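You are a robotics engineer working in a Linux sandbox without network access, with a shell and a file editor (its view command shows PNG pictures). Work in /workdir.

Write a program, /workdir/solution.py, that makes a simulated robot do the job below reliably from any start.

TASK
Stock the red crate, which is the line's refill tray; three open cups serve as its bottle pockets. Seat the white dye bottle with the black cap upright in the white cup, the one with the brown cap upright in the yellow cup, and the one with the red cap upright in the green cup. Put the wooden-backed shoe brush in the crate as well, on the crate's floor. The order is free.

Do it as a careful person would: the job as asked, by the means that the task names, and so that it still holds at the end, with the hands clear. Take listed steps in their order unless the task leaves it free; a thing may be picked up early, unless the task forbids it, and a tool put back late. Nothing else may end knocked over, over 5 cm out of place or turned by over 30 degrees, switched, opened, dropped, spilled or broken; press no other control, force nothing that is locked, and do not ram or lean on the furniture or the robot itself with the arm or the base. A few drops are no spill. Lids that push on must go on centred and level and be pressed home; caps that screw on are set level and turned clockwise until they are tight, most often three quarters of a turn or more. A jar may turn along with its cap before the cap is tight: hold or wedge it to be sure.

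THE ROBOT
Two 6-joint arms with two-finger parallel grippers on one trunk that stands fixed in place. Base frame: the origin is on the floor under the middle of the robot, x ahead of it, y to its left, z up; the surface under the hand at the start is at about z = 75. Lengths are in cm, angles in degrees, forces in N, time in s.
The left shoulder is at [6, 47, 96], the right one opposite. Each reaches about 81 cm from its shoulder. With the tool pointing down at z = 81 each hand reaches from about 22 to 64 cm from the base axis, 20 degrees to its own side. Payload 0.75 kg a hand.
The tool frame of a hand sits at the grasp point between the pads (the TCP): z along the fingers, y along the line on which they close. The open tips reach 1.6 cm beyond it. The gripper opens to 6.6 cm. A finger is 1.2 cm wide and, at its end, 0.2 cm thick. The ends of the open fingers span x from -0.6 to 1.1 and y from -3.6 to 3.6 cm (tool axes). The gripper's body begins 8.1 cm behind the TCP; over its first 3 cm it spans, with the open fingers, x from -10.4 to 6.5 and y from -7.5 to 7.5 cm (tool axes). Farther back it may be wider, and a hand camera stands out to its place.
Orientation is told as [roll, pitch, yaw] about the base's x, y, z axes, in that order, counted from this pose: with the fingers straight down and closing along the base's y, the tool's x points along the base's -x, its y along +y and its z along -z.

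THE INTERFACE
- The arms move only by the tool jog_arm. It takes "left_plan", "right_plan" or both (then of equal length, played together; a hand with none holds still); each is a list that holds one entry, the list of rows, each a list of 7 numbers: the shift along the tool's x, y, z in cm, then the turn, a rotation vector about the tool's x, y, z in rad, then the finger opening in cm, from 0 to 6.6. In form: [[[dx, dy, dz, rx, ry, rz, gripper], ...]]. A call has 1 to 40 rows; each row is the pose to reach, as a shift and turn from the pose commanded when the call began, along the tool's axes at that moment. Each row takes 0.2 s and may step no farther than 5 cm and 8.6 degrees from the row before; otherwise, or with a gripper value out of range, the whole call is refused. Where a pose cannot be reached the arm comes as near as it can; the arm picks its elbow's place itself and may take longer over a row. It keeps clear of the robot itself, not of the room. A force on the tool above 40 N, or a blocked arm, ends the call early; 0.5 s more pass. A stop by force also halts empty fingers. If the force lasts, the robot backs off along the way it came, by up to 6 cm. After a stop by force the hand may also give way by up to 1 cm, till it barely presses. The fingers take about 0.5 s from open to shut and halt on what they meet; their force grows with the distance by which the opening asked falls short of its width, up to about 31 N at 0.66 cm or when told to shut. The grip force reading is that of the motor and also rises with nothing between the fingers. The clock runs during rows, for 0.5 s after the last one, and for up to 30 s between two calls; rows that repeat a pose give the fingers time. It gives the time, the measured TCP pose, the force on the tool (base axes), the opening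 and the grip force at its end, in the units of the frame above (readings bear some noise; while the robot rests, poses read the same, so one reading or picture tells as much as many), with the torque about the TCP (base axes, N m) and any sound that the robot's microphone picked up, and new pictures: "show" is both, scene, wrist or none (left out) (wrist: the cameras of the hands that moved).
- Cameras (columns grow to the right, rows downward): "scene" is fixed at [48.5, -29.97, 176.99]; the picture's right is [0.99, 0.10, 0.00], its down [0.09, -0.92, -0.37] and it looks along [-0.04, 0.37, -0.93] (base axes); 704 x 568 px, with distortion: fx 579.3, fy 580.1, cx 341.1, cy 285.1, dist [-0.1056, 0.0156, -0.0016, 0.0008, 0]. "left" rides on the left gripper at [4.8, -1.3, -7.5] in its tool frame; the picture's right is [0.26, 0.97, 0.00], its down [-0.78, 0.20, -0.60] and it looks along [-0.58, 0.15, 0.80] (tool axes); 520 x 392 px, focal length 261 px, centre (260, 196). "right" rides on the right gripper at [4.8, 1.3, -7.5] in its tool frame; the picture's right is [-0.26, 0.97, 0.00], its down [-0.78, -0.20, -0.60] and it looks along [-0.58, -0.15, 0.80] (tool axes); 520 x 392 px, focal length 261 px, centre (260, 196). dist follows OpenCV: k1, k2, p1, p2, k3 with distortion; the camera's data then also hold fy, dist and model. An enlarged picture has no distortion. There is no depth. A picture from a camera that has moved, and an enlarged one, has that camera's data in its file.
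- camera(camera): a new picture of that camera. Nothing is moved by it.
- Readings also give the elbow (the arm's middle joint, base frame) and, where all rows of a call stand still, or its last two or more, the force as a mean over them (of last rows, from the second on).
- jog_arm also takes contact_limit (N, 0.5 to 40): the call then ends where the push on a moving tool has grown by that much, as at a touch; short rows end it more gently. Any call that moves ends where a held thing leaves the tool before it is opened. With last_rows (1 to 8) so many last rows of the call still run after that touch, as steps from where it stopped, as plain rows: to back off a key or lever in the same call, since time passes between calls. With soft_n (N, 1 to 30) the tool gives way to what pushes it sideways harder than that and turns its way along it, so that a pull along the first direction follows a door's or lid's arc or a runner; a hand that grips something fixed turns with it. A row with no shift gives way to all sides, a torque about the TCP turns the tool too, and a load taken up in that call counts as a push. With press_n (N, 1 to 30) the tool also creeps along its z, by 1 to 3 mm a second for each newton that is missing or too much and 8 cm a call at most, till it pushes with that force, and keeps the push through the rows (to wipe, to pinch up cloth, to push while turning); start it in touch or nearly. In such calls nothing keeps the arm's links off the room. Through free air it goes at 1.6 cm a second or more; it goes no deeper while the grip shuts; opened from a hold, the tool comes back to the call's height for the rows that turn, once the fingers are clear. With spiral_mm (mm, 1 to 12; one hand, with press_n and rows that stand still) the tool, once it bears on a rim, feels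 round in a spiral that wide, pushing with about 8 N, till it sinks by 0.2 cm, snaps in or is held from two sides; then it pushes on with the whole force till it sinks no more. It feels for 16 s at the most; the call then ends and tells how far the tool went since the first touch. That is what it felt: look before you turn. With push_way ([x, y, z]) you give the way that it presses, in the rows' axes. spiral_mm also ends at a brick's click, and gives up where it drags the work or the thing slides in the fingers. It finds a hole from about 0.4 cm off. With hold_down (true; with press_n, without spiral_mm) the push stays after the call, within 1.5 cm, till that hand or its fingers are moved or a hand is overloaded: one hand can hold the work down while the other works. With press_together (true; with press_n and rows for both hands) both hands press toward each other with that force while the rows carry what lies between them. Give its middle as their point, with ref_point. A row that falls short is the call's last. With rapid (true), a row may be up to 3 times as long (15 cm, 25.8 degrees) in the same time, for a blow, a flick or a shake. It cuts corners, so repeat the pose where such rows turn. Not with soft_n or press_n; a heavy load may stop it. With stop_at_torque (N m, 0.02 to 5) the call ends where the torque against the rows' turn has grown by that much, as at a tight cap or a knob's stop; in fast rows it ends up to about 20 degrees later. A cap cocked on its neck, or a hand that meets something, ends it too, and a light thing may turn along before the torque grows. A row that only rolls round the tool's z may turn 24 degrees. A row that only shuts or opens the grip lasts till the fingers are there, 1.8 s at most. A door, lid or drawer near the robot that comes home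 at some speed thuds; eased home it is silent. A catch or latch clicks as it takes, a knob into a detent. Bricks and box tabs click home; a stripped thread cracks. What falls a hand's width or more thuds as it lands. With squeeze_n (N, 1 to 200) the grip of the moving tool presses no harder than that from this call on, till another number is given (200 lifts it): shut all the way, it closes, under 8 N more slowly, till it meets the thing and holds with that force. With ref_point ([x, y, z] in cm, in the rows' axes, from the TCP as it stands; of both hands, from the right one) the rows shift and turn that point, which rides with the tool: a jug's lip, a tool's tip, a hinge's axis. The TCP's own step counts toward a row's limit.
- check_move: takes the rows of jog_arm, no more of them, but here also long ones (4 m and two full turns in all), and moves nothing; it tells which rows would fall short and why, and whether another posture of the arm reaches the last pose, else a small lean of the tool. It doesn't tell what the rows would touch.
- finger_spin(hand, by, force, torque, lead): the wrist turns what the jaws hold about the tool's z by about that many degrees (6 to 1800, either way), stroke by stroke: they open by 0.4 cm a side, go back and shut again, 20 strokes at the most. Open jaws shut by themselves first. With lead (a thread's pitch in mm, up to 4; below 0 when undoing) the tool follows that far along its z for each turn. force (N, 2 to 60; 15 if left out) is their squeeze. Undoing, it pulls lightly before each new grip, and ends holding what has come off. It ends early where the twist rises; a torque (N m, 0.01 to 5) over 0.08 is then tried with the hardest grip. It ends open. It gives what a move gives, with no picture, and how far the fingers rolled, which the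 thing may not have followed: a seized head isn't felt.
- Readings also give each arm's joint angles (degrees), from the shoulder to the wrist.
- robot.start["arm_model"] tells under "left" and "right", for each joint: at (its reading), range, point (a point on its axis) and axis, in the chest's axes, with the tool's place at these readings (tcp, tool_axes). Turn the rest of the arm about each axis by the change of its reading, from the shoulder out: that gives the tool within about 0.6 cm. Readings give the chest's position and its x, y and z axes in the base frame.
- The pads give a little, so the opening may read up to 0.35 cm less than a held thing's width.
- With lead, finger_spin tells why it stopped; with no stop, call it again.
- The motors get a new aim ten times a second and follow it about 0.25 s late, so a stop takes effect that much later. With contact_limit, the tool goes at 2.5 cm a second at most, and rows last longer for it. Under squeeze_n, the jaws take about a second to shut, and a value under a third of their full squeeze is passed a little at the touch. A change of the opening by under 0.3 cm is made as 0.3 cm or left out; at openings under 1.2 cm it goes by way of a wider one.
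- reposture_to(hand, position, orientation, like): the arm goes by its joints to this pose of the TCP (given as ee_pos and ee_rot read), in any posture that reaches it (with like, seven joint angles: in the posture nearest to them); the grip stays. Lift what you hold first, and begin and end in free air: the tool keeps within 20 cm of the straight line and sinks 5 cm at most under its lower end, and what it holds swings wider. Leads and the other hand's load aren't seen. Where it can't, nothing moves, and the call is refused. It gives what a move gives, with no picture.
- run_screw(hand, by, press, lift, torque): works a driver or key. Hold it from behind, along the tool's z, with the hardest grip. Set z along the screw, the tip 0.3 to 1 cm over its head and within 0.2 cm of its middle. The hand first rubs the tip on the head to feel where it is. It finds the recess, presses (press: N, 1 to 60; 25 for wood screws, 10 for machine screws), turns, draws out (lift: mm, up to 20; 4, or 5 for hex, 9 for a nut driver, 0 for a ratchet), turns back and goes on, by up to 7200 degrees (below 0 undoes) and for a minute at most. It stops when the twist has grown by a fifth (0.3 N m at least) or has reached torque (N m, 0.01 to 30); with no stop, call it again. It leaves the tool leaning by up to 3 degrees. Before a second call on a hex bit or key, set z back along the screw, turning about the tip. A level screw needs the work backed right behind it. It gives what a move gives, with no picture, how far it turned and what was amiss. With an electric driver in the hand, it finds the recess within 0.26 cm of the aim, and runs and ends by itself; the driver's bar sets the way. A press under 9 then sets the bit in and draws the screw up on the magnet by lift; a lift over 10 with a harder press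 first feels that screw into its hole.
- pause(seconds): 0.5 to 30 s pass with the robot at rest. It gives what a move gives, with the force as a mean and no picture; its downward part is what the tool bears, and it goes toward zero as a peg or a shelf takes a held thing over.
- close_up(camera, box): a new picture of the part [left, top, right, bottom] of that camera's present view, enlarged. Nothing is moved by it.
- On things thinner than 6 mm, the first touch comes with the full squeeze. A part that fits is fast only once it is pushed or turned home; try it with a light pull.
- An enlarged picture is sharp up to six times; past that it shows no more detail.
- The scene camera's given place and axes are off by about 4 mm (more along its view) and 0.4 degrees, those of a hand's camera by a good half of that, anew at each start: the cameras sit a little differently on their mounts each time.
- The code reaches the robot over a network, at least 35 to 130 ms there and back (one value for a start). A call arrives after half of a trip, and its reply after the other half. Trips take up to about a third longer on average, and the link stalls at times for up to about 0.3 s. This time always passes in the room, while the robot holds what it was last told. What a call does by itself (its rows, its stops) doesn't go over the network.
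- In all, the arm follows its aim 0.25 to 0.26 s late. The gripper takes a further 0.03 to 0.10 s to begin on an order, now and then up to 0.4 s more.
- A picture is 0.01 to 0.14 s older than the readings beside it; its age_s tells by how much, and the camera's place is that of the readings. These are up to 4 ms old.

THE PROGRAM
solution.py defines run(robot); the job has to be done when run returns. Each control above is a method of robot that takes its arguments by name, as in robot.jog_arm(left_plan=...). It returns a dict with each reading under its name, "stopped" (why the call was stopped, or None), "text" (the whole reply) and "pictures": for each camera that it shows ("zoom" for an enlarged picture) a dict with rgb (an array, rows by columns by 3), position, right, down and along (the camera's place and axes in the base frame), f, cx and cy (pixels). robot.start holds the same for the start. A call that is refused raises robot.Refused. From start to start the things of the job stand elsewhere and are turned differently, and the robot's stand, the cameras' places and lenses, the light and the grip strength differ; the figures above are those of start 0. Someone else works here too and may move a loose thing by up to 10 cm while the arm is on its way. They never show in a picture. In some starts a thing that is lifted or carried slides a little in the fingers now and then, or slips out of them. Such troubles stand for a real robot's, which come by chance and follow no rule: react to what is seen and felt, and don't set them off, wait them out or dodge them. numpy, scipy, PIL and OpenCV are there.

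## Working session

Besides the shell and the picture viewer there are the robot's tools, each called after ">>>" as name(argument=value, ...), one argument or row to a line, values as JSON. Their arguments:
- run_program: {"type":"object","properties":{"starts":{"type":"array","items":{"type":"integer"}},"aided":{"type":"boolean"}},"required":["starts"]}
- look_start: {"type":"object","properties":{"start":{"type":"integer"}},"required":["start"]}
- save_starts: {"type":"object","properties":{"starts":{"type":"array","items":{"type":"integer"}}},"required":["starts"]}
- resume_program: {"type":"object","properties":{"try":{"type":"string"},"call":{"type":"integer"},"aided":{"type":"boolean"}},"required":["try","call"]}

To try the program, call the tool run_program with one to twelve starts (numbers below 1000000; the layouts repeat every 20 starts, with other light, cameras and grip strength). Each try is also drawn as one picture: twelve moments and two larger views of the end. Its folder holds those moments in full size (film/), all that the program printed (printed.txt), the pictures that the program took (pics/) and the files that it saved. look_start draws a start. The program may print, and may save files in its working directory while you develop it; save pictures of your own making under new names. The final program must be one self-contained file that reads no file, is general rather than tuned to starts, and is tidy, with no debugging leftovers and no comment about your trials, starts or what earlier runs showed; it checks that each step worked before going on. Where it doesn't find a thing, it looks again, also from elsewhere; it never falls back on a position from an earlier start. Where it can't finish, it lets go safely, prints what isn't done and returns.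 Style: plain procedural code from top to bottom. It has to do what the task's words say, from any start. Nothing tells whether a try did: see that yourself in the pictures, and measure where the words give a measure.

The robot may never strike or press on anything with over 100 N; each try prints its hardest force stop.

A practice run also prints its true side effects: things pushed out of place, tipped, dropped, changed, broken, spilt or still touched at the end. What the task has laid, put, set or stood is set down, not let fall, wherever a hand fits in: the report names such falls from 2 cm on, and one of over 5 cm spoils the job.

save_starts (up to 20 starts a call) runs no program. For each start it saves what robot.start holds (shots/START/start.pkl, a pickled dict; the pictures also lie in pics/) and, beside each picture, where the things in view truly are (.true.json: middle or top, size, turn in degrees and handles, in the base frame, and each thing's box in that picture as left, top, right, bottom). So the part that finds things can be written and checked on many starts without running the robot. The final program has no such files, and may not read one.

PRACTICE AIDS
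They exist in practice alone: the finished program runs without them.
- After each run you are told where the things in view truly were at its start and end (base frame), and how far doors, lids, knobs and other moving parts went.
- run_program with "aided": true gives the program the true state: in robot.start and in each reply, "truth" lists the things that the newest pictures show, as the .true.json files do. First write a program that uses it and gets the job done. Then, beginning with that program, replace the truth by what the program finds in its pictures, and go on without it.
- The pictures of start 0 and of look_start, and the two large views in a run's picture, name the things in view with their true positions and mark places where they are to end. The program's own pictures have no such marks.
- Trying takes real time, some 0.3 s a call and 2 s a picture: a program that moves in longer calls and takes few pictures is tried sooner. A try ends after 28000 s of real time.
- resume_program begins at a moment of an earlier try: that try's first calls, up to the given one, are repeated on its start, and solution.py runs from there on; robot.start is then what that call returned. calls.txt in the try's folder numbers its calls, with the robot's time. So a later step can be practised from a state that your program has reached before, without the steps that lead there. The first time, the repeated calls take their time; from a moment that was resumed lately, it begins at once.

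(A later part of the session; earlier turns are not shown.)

>>> run_program(
  starts=[133,213,163,164,165,169,170,172,175,176,177,178],
  aided=false,
)

```text
start 133: the program ran to its end; ended at 260 s after 151 calls; force stops 0; side effects: none; picture: runs/040_start133/film.png
truly, at the start (base frame, cm): black dye bottle middle [41.0, 41.0, 82.4], turned -90.0 degrees; mix cup top [55.0, 26.0, 75.8], turned -90.0 degrees; brown dye bottle middle [54.0, 41.0, 82.4], turned -90.0 degrees; mixed cup top [55.0, 15.0, 75.8], turned -90.0 degrees; red dye bottle middle [38.0, -11.0, 82.4], turned -90.0 degrees; dirty cup top [55.0, 4.0, 75.8], turned -90.0 degrees; shoe brush middle [55.0, -12.0, 76.9], turned 0.0 degrees; reject crate middle [49.0, 15.0, 80.0], turned -90.0 degrees; red dye bottle cap middle [38.0, -11.0, 89.2], turned -90.0 degrees; black dye bottle cap middle [41.0, 41.0, 89.2], turned -90.0 degrees; brown dye bottle cap middle [54.0, 41.0, 89.2], turned -90.0 degrees; mixing cup middle [55.0, 26.0, 79.9], turned -90.0 degrees; batch cup middle [55.0, 15.0, 79.9], turned -90.0 degrees; used glue cup middle [55.0, 4.0, 79.4], turned -90.0 degrees
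truly, at the end (base frame, cm): black dye bottle middle [54.9, 25.6, 83.2], turned -102.0 degrees; brown dye bottle middle [55.2, 15.1, 83.2], turned -110.0 degrees; red dye bottle middle [55.3, 3.9, 83.2], turned -93.0 degrees; dirty cup top [55.0, 4.0, 75.8], turned -90.0 degrees; shoe brush middle [44.1, 6.7, 77.3], turned 89.0 degrees; reject crate middle [49.0, 15.0, 80.0], turned -90.0 degrees; outsole middle [45.3, -38.0, 78.6], turned -86.0 degrees; outsole middle [45.3, -37.0, 77.3], turned -90.0 degrees
Done: the three bottles stand in their cups and the brush lies in the crate.

start 213: the program ran to its end; ended at 218 s after 127 calls; force stops 0; side effects: none; picture: runs/040_start213/film.png
truly, at the start (base frame, cm): black dye bottle middle [41.0, 41.0, 82.4], turned -90.0 degrees; mix cup top [55.0, 26.0, 75.8], turned -90.0 degrees; brown dye bottle middle [54.0, 41.0, 82.4], turned -90.0 degrees; mixed cup top [55.0, 15.0, 75.8], turned -90.0 degrees; red dye bottle middle [38.0, -11.0, 82.4], turned -90.0 degrees; dirty cup top [55.0, 4.0, 75.8], turned -90.0 degrees; shoe brush middle [55.0, -12.0, 76.9], turned 0.0 degrees; reject crate middle [49.0, 15.0, 80.0], turned -90.0 degrees; red dye bottle cap middle [38.0, -11.0, 89.2], turned -90.0 degrees; black dye bottle cap middle [41.0, 41.0, 89.2], turned -90.0 degrees; brown dye bottle cap middle [54.0, 41.0, 89.2], turned -90.0 degrees; used glue cup middle [55.0, 4.0, 79.4], turned -90.0 degrees; mixing cup middle [55.0, 26.0, 79.9], turned -90.0 degrees; batch cup middle [55.0, 15.0, 79.9], turned -90.0 degrees
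truly, at the end (base frame, cm): black dye bottle middle [54.8, 25.9, 83.2], turned -106.0 degrees; brown dye bottle middle [55.3, 15.1, 83.2], turned -117.0 degrees; red dye bottle middle [55.4, 3.7, 83.2], turned -92.0 degrees; dirty cup top [55.0, 4.0, 75.8], turned -90.0 degrees; shoe brush middle [43.9, 6.4, 77.3], turned 90.0 degrees; reject crate middle [49.0, 15.0, 80.0], turned -90.0 degrees; outsole middle [45.4, -38.0, 78.6], turned -86.0 degrees; outsole middle [45.4, -37.0, 77.3], turned -90.0 degrees
Done: the three bottles stand in their cups and the brush lies in the crate.

start 163: the program ran to its end; ended at 237 s after 131 calls; force stops 0; side effects: none; picture: runs/040_start163/film.png
truly, at the start (base frame, cm): black dye bottle middle [36.0, 31.0, 82.4], turned -90.0 degrees; mix cup top [50.0, 16.0, 75.8], turned -90.0 degrees; brown dye bottle middle [49.0, 31.0, 82.4], turned -90.0 degrees; mixed cup top [50.0, 5.0, 75.8], turned -90.0 degrees; red dye bottle middle [33.0, -21.0, 82.4], turned -90.0 degrees; dirty cup top [50.0, -6.0, 75.8], turned -90.0 degrees; shoe brush middle [50.0, -22.0, 76.9], turned 0.0 degrees; reject crate middle [44.0, 5.0, 80.0], turned -90.0 degrees; red dye bottle cap middle [33.0, -21.0, 89.2], turned -90.0 degrees; black dye bottle cap middle [36.0, 31.0, 89.2], turned -90.0 degrees; brown dye bottle cap middle [49.0, 31.0, 89.2], turned -90.0 degrees; mixing cup middle [50.0, 16.0, 79.9], turned -90.0 degrees; used glue cup middle [50.0, -6.0, 79.4], turned -90.0 degrees; batch cup middle [50.0, 5.0, 79.9], turned -90.0 degrees
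truly, at the end (base frame, cm): black dye bottle middle [50.1, 16.1, 83.2], turned -94.0 degrees; brown dye bottle middle [50.2, 5.2, 83.2], turned -112.0 degrees; red dye bottle middle [50.2, -5.9, 83.2], turned -90.0 degrees; dirty cup top [50.0, -6.0, 75.8], turned -90.0 degrees; shoe brush middle [39.1, -1.3, 77.3], turned -91.0 degrees; reject crate middle [44.0, 5.0, 80.0], turned -90.0 degrees; outsole middle [40.4, -48.0, 78.6], turned -86.0 degrees; outsole middle [40.4, -47.0, 77.3], turned -90.0 degrees; pattern board middle [46.0, -51.0, 75.8], turned -88.0 degrees; outsole middle [52.3, -50.9, 78.6], turned -79.0 degrees; outsole middle [52.4, -50.0, 77.3], turned -82.0 degrees
Done: the three bottles stand in their cups and the brush lies in the crate.

start 164: the program ran to its end; ended at 217 s after 127 calls; force stops 0; side effects: none; picture: runs/040_start164/film.png
truly, at the start (base frame, cm): black dye bottle middle [36.0, 31.0, 82.4], turned -90.0 degrees; mix cup top [50.0, 16.0, 75.8], turned -90.0 degrees; brown dye bottle middle [49.0, 31.0, 82.4], turned -90.0 degrees; mixed cup top [50.0, 5.0, 75.8], turned -90.0 degrees; red dye bottle middle [33.0, -21.0, 82.4], turned -90.0 degrees; dirty cup top [50.0, -6.0, 75.8], turned -90.0 degrees; shoe brush middle [50.0, -22.0, 76.9], turned 0.0 degrees; reject crate middle [44.0, 5.0, 80.0], turned -90.0 degrees; red dye bottle cap middle [33.0, -21.0, 89.2], turned -90.0 degrees; black dye bottle cap middle [36.0, 31.0, 89.2], turned -90.0 degrees; used glue cup middle [50.0, -6.0, 79.4], turned -90.0 degrees; brown dye bottle cap middle [49.0, 31.0, 89.2], turned -90.0 degrees; batch cup middle [50.0, 5.0, 79.9], turned -90.0 degrees; mixing cup middle [50.0, 16.0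, 79.9], turned -90.0 degrees
truly, at the end (base frame, cm): black dye bottle middle [50.3, 16.2, 83.2], turned -99.0 degrees; brown dye bottle middle [50.4, 5.3, 83.2], turned -116.0 degrees; mixed cup top [50.0, 5.0, 75.8], turned -90.0 degrees; red dye bottle middle [49.9, -5.9, 83.2], turned -92.0 degrees; dirty cup top [50.0, -6.0, 75.8], turned -90.0 degrees; shoe brush middle [38.5, -1.2, 77.3], turned 89.0 degrees; reject crate middle [44.0, 5.0, 80.0], turned -90.0 degrees; outsole middle [40.3, -48.0, 78.6], turned -86.0 degrees; outsole middle [40.3, -47.0, 77.3], turned -90.0 degrees; pattern board middle [46.0, -51.0, 75.8], turned -88.0 degrees; outsole middle [52.3, -50.9, 78.6], turned -79.0 degrees; outsole middle [52.3, -50.0, 77.3], turned -82.0 degrees
Done: the three bottles stand in their cups and the brush lies in the crate.

start 165: the program ran to its end; ended at 218 s after 129 calls; force stops 0; side effects: none; picture: runs/040_start165/film.png
truly, at the start (base frame, cm): black dye bottle middle [36.0, 36.0, 82.4], turned -90.0 degrees; mix cup top [50.0, 21.0, 75.8], turned -90.0 degrees; brown dye bottle middle [49.0, 36.0, 82.4], turned -90.0 degrees; mixed cup top [50.0, 10.0, 75.8], turned -90.0 degrees; red dye bottle middle [33.0, -16.0, 82.4], turned -90.0 degrees; dirty cup top [50.0, -1.0, 75.8], turned -90.0 degrees; shoe brush middle [50.0, -17.0, 76.9], turned 0.0 degrees; reject crate middle [44.0, 10.0, 80.0], turned -90.0 degrees; red dye bottle cap middle [33.0, -16.0, 89.2], turned -90.0 degrees; black dye bottle cap middle [36.0, 36.0, 89.2], turned -90.0 degrees; brown dye bottle cap middle [49.0, 36.0, 89.2], turned -90.0 degrees; used glue cup middle [50.0, -1.0, 79.4], turned -90.0 degrees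; batch cup middle [50.0, 10.0, 79.9], turned -90.0 degrees; mixing cup middle [50.0, 21.0, 79.9], turned -90.0 degrees
truly, at the end (base frame, cm): black dye bottle middle [50.2, 20.9, 83.2], turned -100.0 degrees; mix cup top [50.0, 21.0, 75.8], turned -90.0 degrees; brown dye bottle middle [50.4, 10.0, 83.2], turned -117.0 degrees; red dye bottle middle [50.2, -0.8, 83.2], turned -91.0 degrees; dirty cup top [50.0, -1.0, 75.8], turned -90.0 degrees; shoe brush middle [39.4, 3.4, 77.3], turned 92.0 degrees; reject crate middle [44.0, 10.0, 80.0], turned -90.0 degrees; outsole middle [40.3, -43.0, 78.6], turned -86.0 degrees; outsole middle [40.3, -42.0, 77.3], turned -90.0 degrees; pattern board middle [46.0, -46.0, 75.8], turned -88.0 degrees; outsole middle [52.3, -45.9, 78.6], turned -79.0 degrees; outsole middle [52.3, -45.0, 77.3], turned -82.0 degrees
Done: the three bottles stand in their cups and the brush lies in the crate.

start 169: the program ran to its end; ended at 223 s after 123 calls; force stops 0; side effects: none; picture: runs/040_start169/film.png
truly, at the start (base frame, cm): black dye bottle middle [36.0, 41.0, 82.4], turned -90.0 degrees; mix cup top [50.0, 26.0, 75.8], turned -90.0 degrees; brown dye bottle middle [49.0, 41.0, 82.4], turned -90.0 degrees; mixed cup top [50.0, 15.0, 75.8], turned -90.0 degrees; red dye bottle middle [33.0, -11.0, 82.4], turned -90.0 degrees; dirty cup top [50.0, 4.0, 75.8], turned -90.0 degrees; shoe brush middle [50.0, -12.0, 76.9], turned 0.0 degrees; reject crate middle [44.0, 15.0, 80.0], turned -90.0 degrees; red dye bottle cap middle [33.0, -11.0, 89.2], turned -90.0 degrees; black dye bottle cap middle [36.0, 41.0, 89.2], turned -90.0 degrees; brown dye bottle cap middle [49.0, 41.0, 89.2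], turned -90.0 degrees; used glue cup middle [50.0, 4.0, 79.4], turned -90.0 degrees; mixing cup middle [50.0, 26.0, 79.9], turned -90.0 degrees; batch cup middle [50.0, 15.0, 79.9], turned -90.0 degrees
truly, at the end (base frame, cm): black dye bottle middle [50.4, 26.0, 83.2], turned -108.0 degrees; mix cup top [50.0, 26.0, 75.8], turned -90.0 degrees; brown dye bottle middle [50.4, 15.0, 83.2], turned -120.0 degrees; red dye bottle middle [50.0, 4.1, 83.2], turned -95.0 degrees; dirty cup top [50.0, 4.0, 75.8], turned -90.0 degrees; shoe brush middle [38.9, 7.0, 77.3], turned 90.0 degrees; reject crate middle [44.0, 15.0, 80.0], turned -90.0 degrees; outsole middle [40.3, -38.0, 78.6], turned -86.0 degrees; outsole middle [40.3, -37.0, 77.3], turned -90.0 degrees; pattern board middle [46.0, -41.0, 75.8], turned -88.0 degrees; black dye bottle cap middle [50.4, 26.0, 89.9], turned -108.0 degrees; outsole middle [52.3, -40.9, 78.6], turned -79.0 degrees
Done: the three bottles stand in their cups and the brush lies in the crate.

start 170: the program ran to its end; ended at 272 s after 148 calls; force stops 0; side effects: none; picture: runs/040_start170/film.png
truly, at the start (base frame, cm): black dye bottle middle [36.0, 31.0, 82.4], turned -90.0 degrees; mix cup top [50.0, 16.0, 75.8], turned -90.0 degrees; brown dye bottle middle [49.0, 31.0, 82.4], turned -90.0 degrees; mixed cup top [50.0, 5.0, 75.8], turned -90.0 degrees; red dye bottle middle [33.0, -21.0, 82.4], turned -90.0 degrees; dirty cup top [50.0, -6.0, 75.8], turned -90.0 degrees; shoe brush middle [50.0, -22.0, 76.9], turned 0.0 degrees; reject crate middle [44.0, 5.0, 80.0], turned -90.0 degrees; red dye bottle cap middle [33.0, -21.0, 89.2], turned -90.0 degrees; black dye bottle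 cap middle [36.0, 31.0, 89.2], turned -90.0 degrees; used glue cup middle [50.0, -6.0, 79.4], turned -90.0 degrees; batch cup middle [50.0, 5.0, 79.9], turned -90.0 degrees; brown dye bottle cap middle [49.0, 31.0, 89.2], turned -90.0 degrees; mixing cup middle [50.0, 16.0, 79.9], turned -90.0 degrees
truly, at the end (base frame, cm): black dye bottle middle [50.1, 16.1, 83.2], turned -98.0 degrees; brown dye bottle middle [50.2, 5.3, 83.2], turned -113.0 degrees; mixed cup top [50.0, 5.0, 75.8], turned -90.0 degrees; red dye bottle middle [49.9, -5.5, 83.2], turned -88.0 degrees; dirty cup top [50.0, -6.0, 75.8], turned -90.0 degrees; shoe brush middle [38.4, -0.3, 77.3], turned 88.0 degrees; reject crate middle [44.0, 5.0, 80.0], turned -90.0 degrees; outsole middle [40.4, -48.0, 78.6], turned -86.0 degrees; outsole middle [40.4, -47.0, 77.3], turned -90.0 degrees; pattern board middle [46.0, -51.0, 75.8], turned -88.0 degrees; outsole middle [52.3, -50.9, 78.6], turned -79.0 degrees; outsole middle [52.4, -50.0, 77.3], turned -82.0 degrees
Done: the three bottles stand in their cups and the brush lies in the crate.

start 172: the program ran to its end; ended at 384 s after 211 calls; force stops 0; side effects: none; picture: runs/040_start172/film.png
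truly, at the start (base frame, cm): black dye bottle middle [36.0, 31.0, 82.4], turned -90.0 degrees; mix cup top [50.0, 16.0, 75.8], turned -90.0 degrees; brown dye bottle middle [49.0, 31.0, 82.4], turned -90.0 degrees; mixed cup top [50.0, 5.0, 75.8], turned -90.0 degrees; red dye bottle middle [33.0, -21.0, 82.4], turned -90.0 degrees; dirty cup top [50.0, -6.0, 75.8], turned -90.0 degrees; shoe brush middle [50.0, -22.0, 76.9], turned 0.0 degrees; reject crate middle [44.0, 5.0, 80.0], turned -90.0 degrees; red dye bottle cap middle [33.0, -21.0, 89.2], turned -90.0 degrees; black dye bottle cap middle [36.0, 31.0, 89.2], turned -90.0 degrees; brown dye bottle cap middle [49.0, 31.0, 89.2], turned -90.0 degrees; used glue cup middle [50.0, -6.0, 79.4], turned -90.0 degrees; batch cup middle [50.0, 5.0, 79.9], turned -90.0 degrees; mixing cup middle [50.0, 16.0, 79.9], turned -90.0 degrees
truly, at the end (base frame, cm): black dye bottle middle [50.2, 15.5, 83.2], turned -96.0 degrees; brown dye bottle middle [50.4, 5.0, 83.2], turned -113.0 degrees; red dye bottle middle [49.9, -5.9, 83.2], turned -67.0 degrees; dirty cup top [50.0, -6.0, 75.8], turned -90.0 degrees; shoe brush middle [39.6, -1.1, 77.3], turned 88.0 degrees; reject crate middle [44.0, 5.0, 80.0], turned -90.0 degrees; outsole middle [40.3, -48.0, 78.6], turned -86.0 degrees; outsole middle [40.3, -47.0, 77.3], turned -90.0 degrees; pattern board middle [46.0, -51.0, 75.8], turned -88.0 degrees; outsole middle [52.3, -50.9, 78.6], turned -79.0 degrees; outsole middle [52.3, -50.0, 77.3], turned -82.0 degrees
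Done: the three bottles stand in their cups and the brush lies in the crate.

start 175: the program ran to its end; ended at 226 s after 125 calls; force stops 0; side effects: none; picture: runs/040_start175/film.png
truly, at the start (base frame, cm): black dye bottle middle [36.0, 36.0, 82.4], turned -90.0 degrees; mix cup top [50.0, 21.0, 75.8], turned -90.0 degrees; brown dye bottle middle [49.0, 36.0, 82.4], turned -90.0 degrees; mixed cup top [50.0, 10.0, 75.8], turned -90.0 degrees; red dye bottle middle [33.0, -16.0, 82.4], turned -90.0 degrees; dirty cup top [50.0, -1.0, 75.8], turned -90.0 degrees; shoe brush middle [50.0, -17.0, 76.9], turned 0.0 degrees; reject crate middle [44.0, 10.0, 80.0], turned -90.0 degrees; red dye bottle cap middle [33.0, -16.0, 89.2], turned -90.0 degrees; black dye bottle cap middle [36.0, 36.0, 89.2], turned -90.0 degrees; brown dye bottle cap middle [49.0, 36.0, 89.2], turned -90.0 degrees; used glue cup middle [50.0, -1.0, 79.4], turned -90.0 degrees; batch cup middle [50.0, 10.0, 79.9], turned -90.0 degrees; mixing cup middle [50.0, 21.0, 79.9], turned -90.0 degrees
truly, at the end (base frame, cm): black dye bottle middle [50.2, 20.9, 83.2], turned -101.0 degrees; brown dye bottle middle [50.3, 10.0, 83.2], turned -116.0 degrees; red dye bottle middle [50.1, -0.9, 83.2], turned -93.0 degrees; dirty cup top [50.0, -1.0, 75.8], turned -90.0 degrees; shoe brush middle [38.6, 1.8, 77.3], turned -91.0 degrees; reject crate middle [44.0, 10.0, 80.0], turned -90.0 degrees; outsole middle [40.3, -43.0, 78.6], turned -86.0 degrees; outsole middle [40.3, -42.0, 77.3], turned -90.0 degrees; pattern board middle [46.0, -46.0, 75.8], turned -88.0 degrees; outsole middle [52.3, -45.9, 78.6], turned -79.0 degrees; outsole middle [52.3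, -45.0, 77.3], turned -82.0 degrees
Done: the three bottles stand in their cups and the brush lies in the crate.

start 176: the program ran to its end; ended at 215 s after 127 calls; force stops 0; side effects: none; picture: runs/040_start176/film.png
truly, at the start (base frame, cm): black dye bottle middle [46.0, 36.0, 82.4], turned -90.0 degrees; mix cup top [60.0, 21.0, 75.8], turned -90.0 degrees; brown dye bottle middle [59.0, 36.0, 82.4], turned -90.0 degrees; mixed cup top [60.0, 10.0, 75.8], turned -90.0 degrees; red dye bottle middle [43.0, -16.0, 82.4], turned -90.0 degrees; dirty cup top [60.0, -1.0, 75.8], turned -90.0 degrees; shoe brush middle [60.0, -17.0, 76.9], turned 0.0 degrees; reject crate middle [54.0, 10.0, 80.0], turned -90.0 degrees; red dye bottle cap middle [43.0, -16.0, 89.2], turned -90.0 degrees; black dye bottle cap middle [46.0, 36.0, 89.2], turned -90.0 degrees; used glue cup middle [60.0, -1.0, 79.4], turned -90.0 degrees; batch cup middle [60.0, 10.0, 79.9], turned -90.0 degrees; brown dye bottle cap middle [59.0, 36.0, 89.2], turned -90.0 degrees; mixing cup middle [60.0, 21.0, 79.9], turned -90.0 degrees
truly, at the end (base frame, cm): black dye bottle middle [60.5, 20.5, 83.2], turned -99.0 degrees; brown dye bottle middle [60.6, 9.7, 83.2], turned -112.0 degrees; red dye bottle middle [60.5, -2.0, 83.2], turned -88.0 degrees; dirty cup top [60.0, -1.5, 75.8], turned -90.0 degrees; shoe brush middle [49.1, 1.5, 77.3], turned 88.0 degrees; reject crate middle [54.0, 9.4, 80.0], turned -90.0 degrees; outsole middle [50.3, -43.0, 78.6], turned -86.0 degrees; outsole middle [50.3, -42.0, 77.3], turned -90.0 degrees
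Done: the three bottles stand in their cups and the brush lies in the crate.

start 177: the program ran to its end; ended at 330 s after 183 calls; force stops 0; side effects: none; picture: runs/040_start177/film.png
truly, at the start (base frame, cm): black dye bottle middle [36.0, 31.0, 82.4], turned -90.0 degrees; mix cup top [50.0, 16.0, 75.8], turned -90.0 degrees; brown dye bottle middle [49.0, 31.0, 82.4], turned -90.0 degrees; mixed cup top [50.0, 5.0, 75.8], turned -90.0 degrees; red dye bottle middle [33.0, -21.0, 82.4], turned -90.0 degrees; dirty cup top [50.0, -6.0, 75.8], turned -90.0 degrees; shoe brush middle [50.0, -22.0, 76.9], turned 0.0 degrees; reject crate middle [44.0, 5.0, 80.0], turned -90.0 degrees; red dye bottle cap middle [33.0, -21.0, 89.2], turned -90.0 degrees; black dye bottle cap middle [36.0, 31.0, 89.2], turned -90.0 degrees; brown dye bottle cap middle [49.0, 31.0, 89.2], turned -90.0 degrees; used glue cup middle [50.0, -6.0, 79.4], turned -90.0 degrees; batch cup middle [50.0, 5.0, 79.9], turned -90.0 degrees; mixing cup middle [50.0, 16.0, 79.9], turned -90.0 degrees; outsole middle [40.4, -47.0, 77.3], turned -90.0 degrees; outsole middle [40.4, -48.0, 78.6], turned -86.0 degrees
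truly, at the end (base frame, cm): black dye bottle middle [49.7, 15.6, 83.2], turned -97.0 degrees; brown dye bottle middle [50.3, 5.2, 83.2], turned -74.0 degrees; red dye bottle middle [50.0, -5.9, 83.2], turned -87.0 degrees; dirty cup top [50.0, -6.0, 75.8], turned -90.0 degrees; shoe brush middle [38.5, -1.0, 77.3], turned 91.0 degrees; reject crate middle [44.0, 5.0, 80.0], turned -90.0 degrees; outsole middle [40.4, -48.0, 78.6], turned -86.0 degrees; outsole middle [40.4, -47.0, 77.3], turned -90.0 degrees; pattern board middle [46.0, -51.0, 75.8], turned -88.0 degrees; outsole middle [52.3, -50.9, 78.6], turned -79.0 degrees; outsole middle [52.4, -50.0, 77.3], turned -82.0 degrees
Done: the three bottles stand in their cups and the brush lies in the crate.

start 178: the program ran to its end; ended at 461 s after 265 calls; force stops 0; side effects: none; picture: runs/040_start178/film.png
truly, at the start (base frame, cm): black dye bottle middle [36.0, 31.0, 82.4], turned -90.0 degrees; mix cup top [50.0, 16.0, 75.8], turned -90.0 degrees; brown dye bottle middle [49.0, 31.0, 82.4], turned -90.0 degrees; mixed cup top [50.0, 5.0, 75.8], turned -90.0 degrees; red dye bottle middle [33.0, -21.0, 82.4], turned -90.0 degrees; dirty cup top [50.0, -6.0, 75.8], turned -90.0 degrees; shoe brush middle [50.0, -22.0, 76.9], turned 0.0 degrees; reject crate middle [44.0, 5.0, 80.0], turned -90.0 degrees; red dye bottle cap middle [33.0, -21.0, 89.2], turned -90.0 degrees; black dye bottle cap middle [36.0, 31.0, 89.2], turned -90.0 degrees; brown dye bottle cap middle [49.0, 31.0, 89.2], turned -90.0 degrees; used glue cup middle [50.0, -6.0, 79.4], turned -90.0 degrees; mixing cup middle [50.0, 16.0, 79.9], turned -90.0 degrees; batch cup middle [50.0, 5.0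, 79.9], turned -90.0 degrees
truly, at the end (base frame, cm): black dye bottle middle [50.2, 15.8, 83.2], turned -98.0 degrees; brown dye bottle middle [50.4, 4.8, 83.2], turned -113.0 degrees; red dye bottle middle [50.7, -5.9, 83.2], turned -87.0 degrees; dirty cup top [50.0, -6.0, 75.8], turned -90.0 degrees; shoe brush middle [38.4, -2.0, 77.3], turned -90.0 degrees; reject crate middle [44.0, 5.0, 80.0], turned -90.0 degrees; outsole middle [40.3, -48.0, 78.6], turned -86.0 degrees; outsole middle [40.3, -47.0, 77.3], turned -90.0 degrees; pattern board middle [46.0, -51.0, 75.8], turned -88.0 degrees; outsole middle [52.3, -50.9, 78.6], turned -79.0 degrees; outsole middle [52.3, -50.0, 77.3], turned -82.0 degrees
Done: the three bottles stand in their cups and the brush lies in the crate.
```

```bash
cd /workdir && cmp solution.py my/final_v5.py && cmp solution.py runs/040_start178/solution.py && echo "solution.py is the file that ran" && python3 - <<'E'
import glob,cv2,numpy as np
S=[133,213,163,164,165,169,170,172,175,176,177,178]
ims=[]
for s in S:
    im=cv2.imread(f'/workdir/runs/040_start{s}/film.png')[600:1000,70:570]
    im=cv2.resize(im,(400,320),interpolation=cv2.INTER_AREA)
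    f=sorted(glob.glob(f'/workdir/runs/040_start{s}/pics/*_scene.png'))[-1]
    im=cv2.resize(cv2.imread(f),(400,323),interpolation=cv2.INTER_AREA)
    cv2.putText(im,str(s),(5,20),0,0.7,(0,255,255),2); ims.append(im)
cv2.imwrite('/workdir/my/ends.png',np.vstack([np.hstack(ims[i:i+4]) for i in range(0,12,4)]))
E
for s in 133 170 172 177 178 176; do echo "== $s: $(ls runs/040_start$s/pics | grep png | sed 's/.png//;s/_scene/S/;s/_left/L/;s/_right/R/' | tr '\n' ' ')"; done
```

```text
solution.py is the file that ran
== 133: 000L 000R 000S 004S 009L 012S 014R 016R 019R 021R 023R 027R 030L 032L 034L 036L 039L 041L 049S 053R 055S 057L 059L 061L 064L 067L 070R 072R 074R 076R 079R 085S 089R 091S 093L 095L 097L 106S 110R 112S 114L 116L 118L 120L 124L 126R 128R 130R 133R 135R 141S 144L 147S 149R 151R 153R 155R 157R 161R 163L 165L 167L 169L 171L 177S 
== 170: 000L 000R 000S 005S 010L 012S 014R 016R 022S 027L 029S 031R 033R 036R 038R 040R 044R 047L 049L 051L 053L 056L 058L 066S 070R 073S 075L 077L 079L 081L 085L 087R 090R 092R 094R 096R 103S 107R 109S 111L 113L 115L 117L 121L 123R 125R 127R 130R 132R 134R 136R 142S 145L 148S 150R 152R 154R 156R 159R 162L 164L 166L 168L 170L 176S 
== 172: 000L 000R 000S 005S 009L 011S 013R 015R 018R 020R 030S 034L 036S 038R 040R 046S 050L 052S 054R 056R 058R 061R 064R 067L 069L 071L 073L 075L 078L 085S 089R 091S 093L 095L 097L 099L 101L 105L 107R 109R 111R 113R 116R 122S 125R 128S 130L 132L 134L 136L 139L 142R 144R 146R 148R 150R 156S 159L 162S 164R 166R 168R 170R 172R 174R 181S 184S 186R 188R 190R 192R 194R 200R 209S 212L 214S 216R 218R 220R 222R 225R 227L 229L 231L 234L 239S 
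== 177: 000L 000R 000S 005S 010L 012S 014R 016R 019R 021R 023R 027R 030L 032L 034L 037L 039L 047S 051R 053S 055L 057L 059L 063L 066R 068R 070R 073R 079S 083R 085S 087L 089L 091L 099S 103S 105L 107L 109L 111L 119S 122S 124L 126L 128L 130L 136L 146S 149R 152S 154L 156L 158L 160L 163L 166R 168R 170R 172R 174R 180S 183L 185S 187R 189R 191R 193R 196R 198L 201L 203L 205L 207L 213S 
== 178: 000L 000R 000S 005S 009L 011S 013R 015R 018R 020R 024R 028L 030L 032L 035L 037L 046S 050R 052S 054L 056L 058L 061L 063L 067L 069R 071R 074R 076R 078R 080R 087S 091R 093S 095L 097L 099L 101L 105L 107R 109R 112R 114R 116R 118R 125S 128L 131S 133R 135R 137R 139R 146S 147S 150S 152R 154R 156R 161S 162S 165S 167R 169R 171R 176S 177S 181R 183R 185R 190S 191S 194S 196R 198R 200R 205S 206S 209S 211R 213R 215R 217R 219R 221R 224R 233S 236S 238R 240R 242R 244R 246R 252R 260S 261S 264L 266S 268R 270R 272R 274R 277R 279L 281L 283L 285L 287L 289L 295S 
== 176: 000L 000R 000S 005S 010L 012S 014R 016R 019R 021R 023R 027R 030L 032L 034L 036L 039L 041L 049S 053R 055S 057L 059L 061L 065L 068R 070R 072R 074R 077R 083S 087R 089S 091L 093L 095L 097L 101L 104R 106R 108R 110R 112R 119S 122L 125S 127R 129R 131R 133R 137R 139L 141L 143L 145L 152S 
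```

View /workdir/my/ends.png

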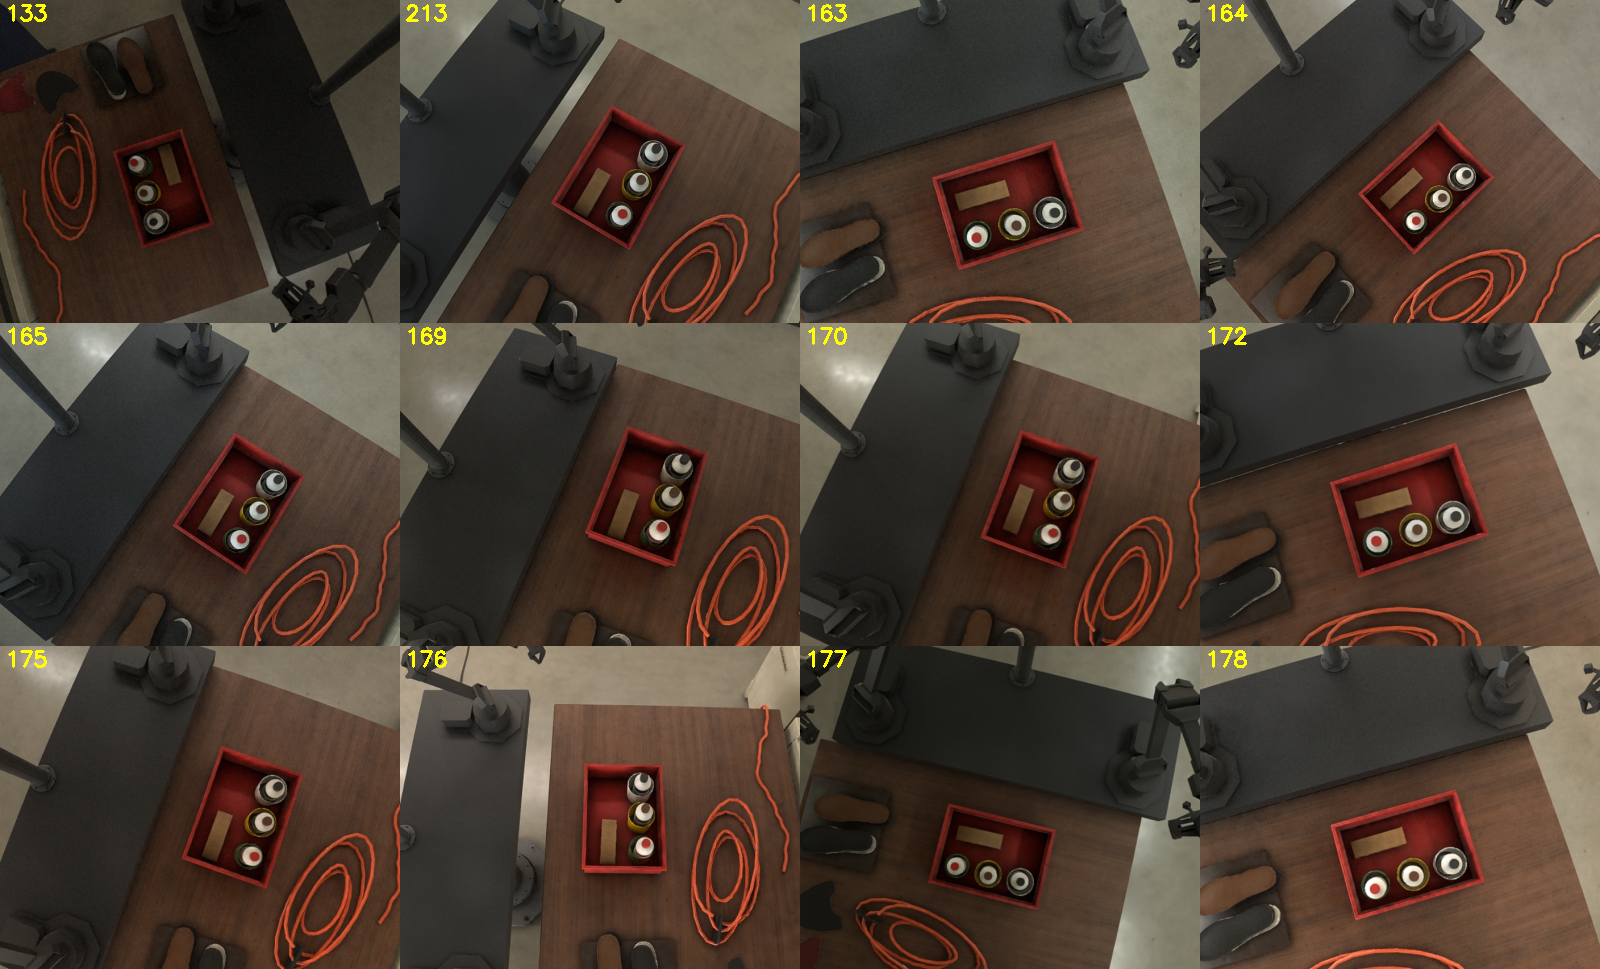

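```bash
cd /workdir && python3 - <<'E'
import cv2,numpy as np,glob
def sheet(items,out):
    ims=[]
    for s,n in items:
        f=glob.glob(f'/workdir/runs/040_start{s}/pics/{n:03d}_*.png')[0]
        im=cv2.resize(cv2.imread(f),(260,200),interpolation=cv2.INTER_AREA)
        cv2.putText(im,f"{s}:{f.split('/')[-1][:-4]}",(3,14),0,0.45,(0,255,255),1); ims.append(im)
    while len(ims)%6: ims.append(np.zeros_like(ims[0]))
    cv2.imwrite(out,np.vstack([np.hstack(ims[i:i+6]) for i in range(0,len(ims),6)]))
sheet([(133,n) for n in (85,91,93,95,97,106)]+[(170,n) for n in (5,12,14,16,22,44)]+[(172,n) for n in (5,20,30,36,40,46)]+[(172,n) for n in (156,174,181,194,200,209)]+[(177,n) for n in (79,91,99,111,119,146)],'/workdir/my/a.png')
sheet([(178,n) for n in (125,139,146,150,152,154,156,161,165,167,169,171,176,181,183,185,190,194,196,198,200,205,209,211,221,224,233,246,252,260)],'/workdir/my/b.png')
E
```

```text
(no output)
```

View /workdir/my/a.png

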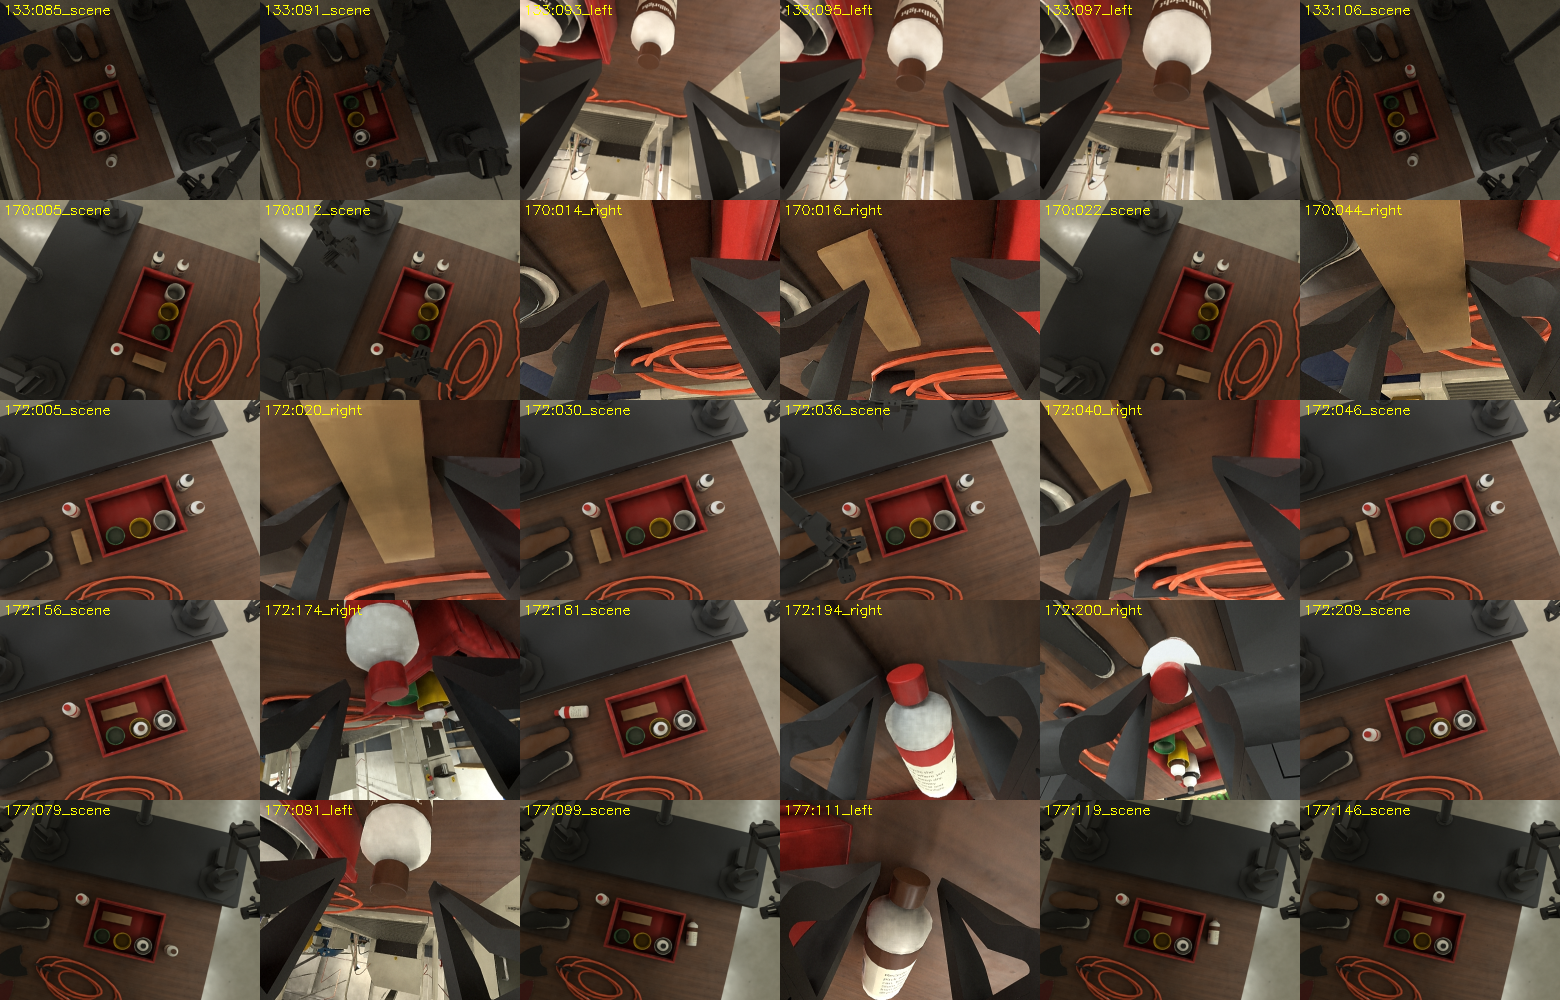

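View /workdir/my/b.png

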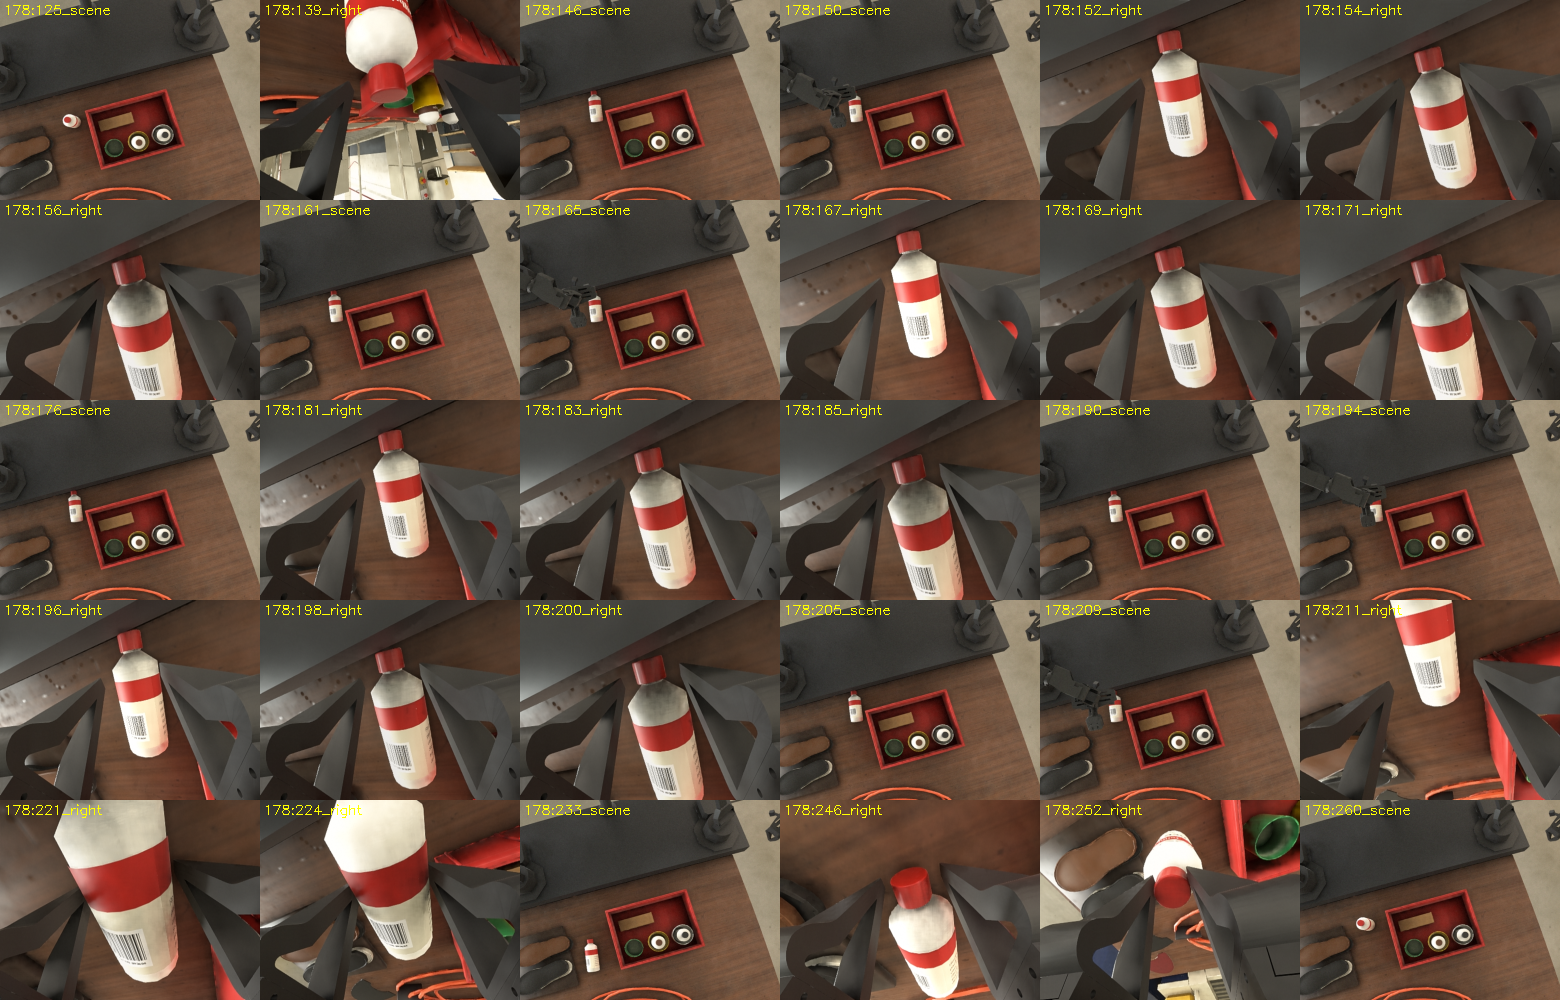

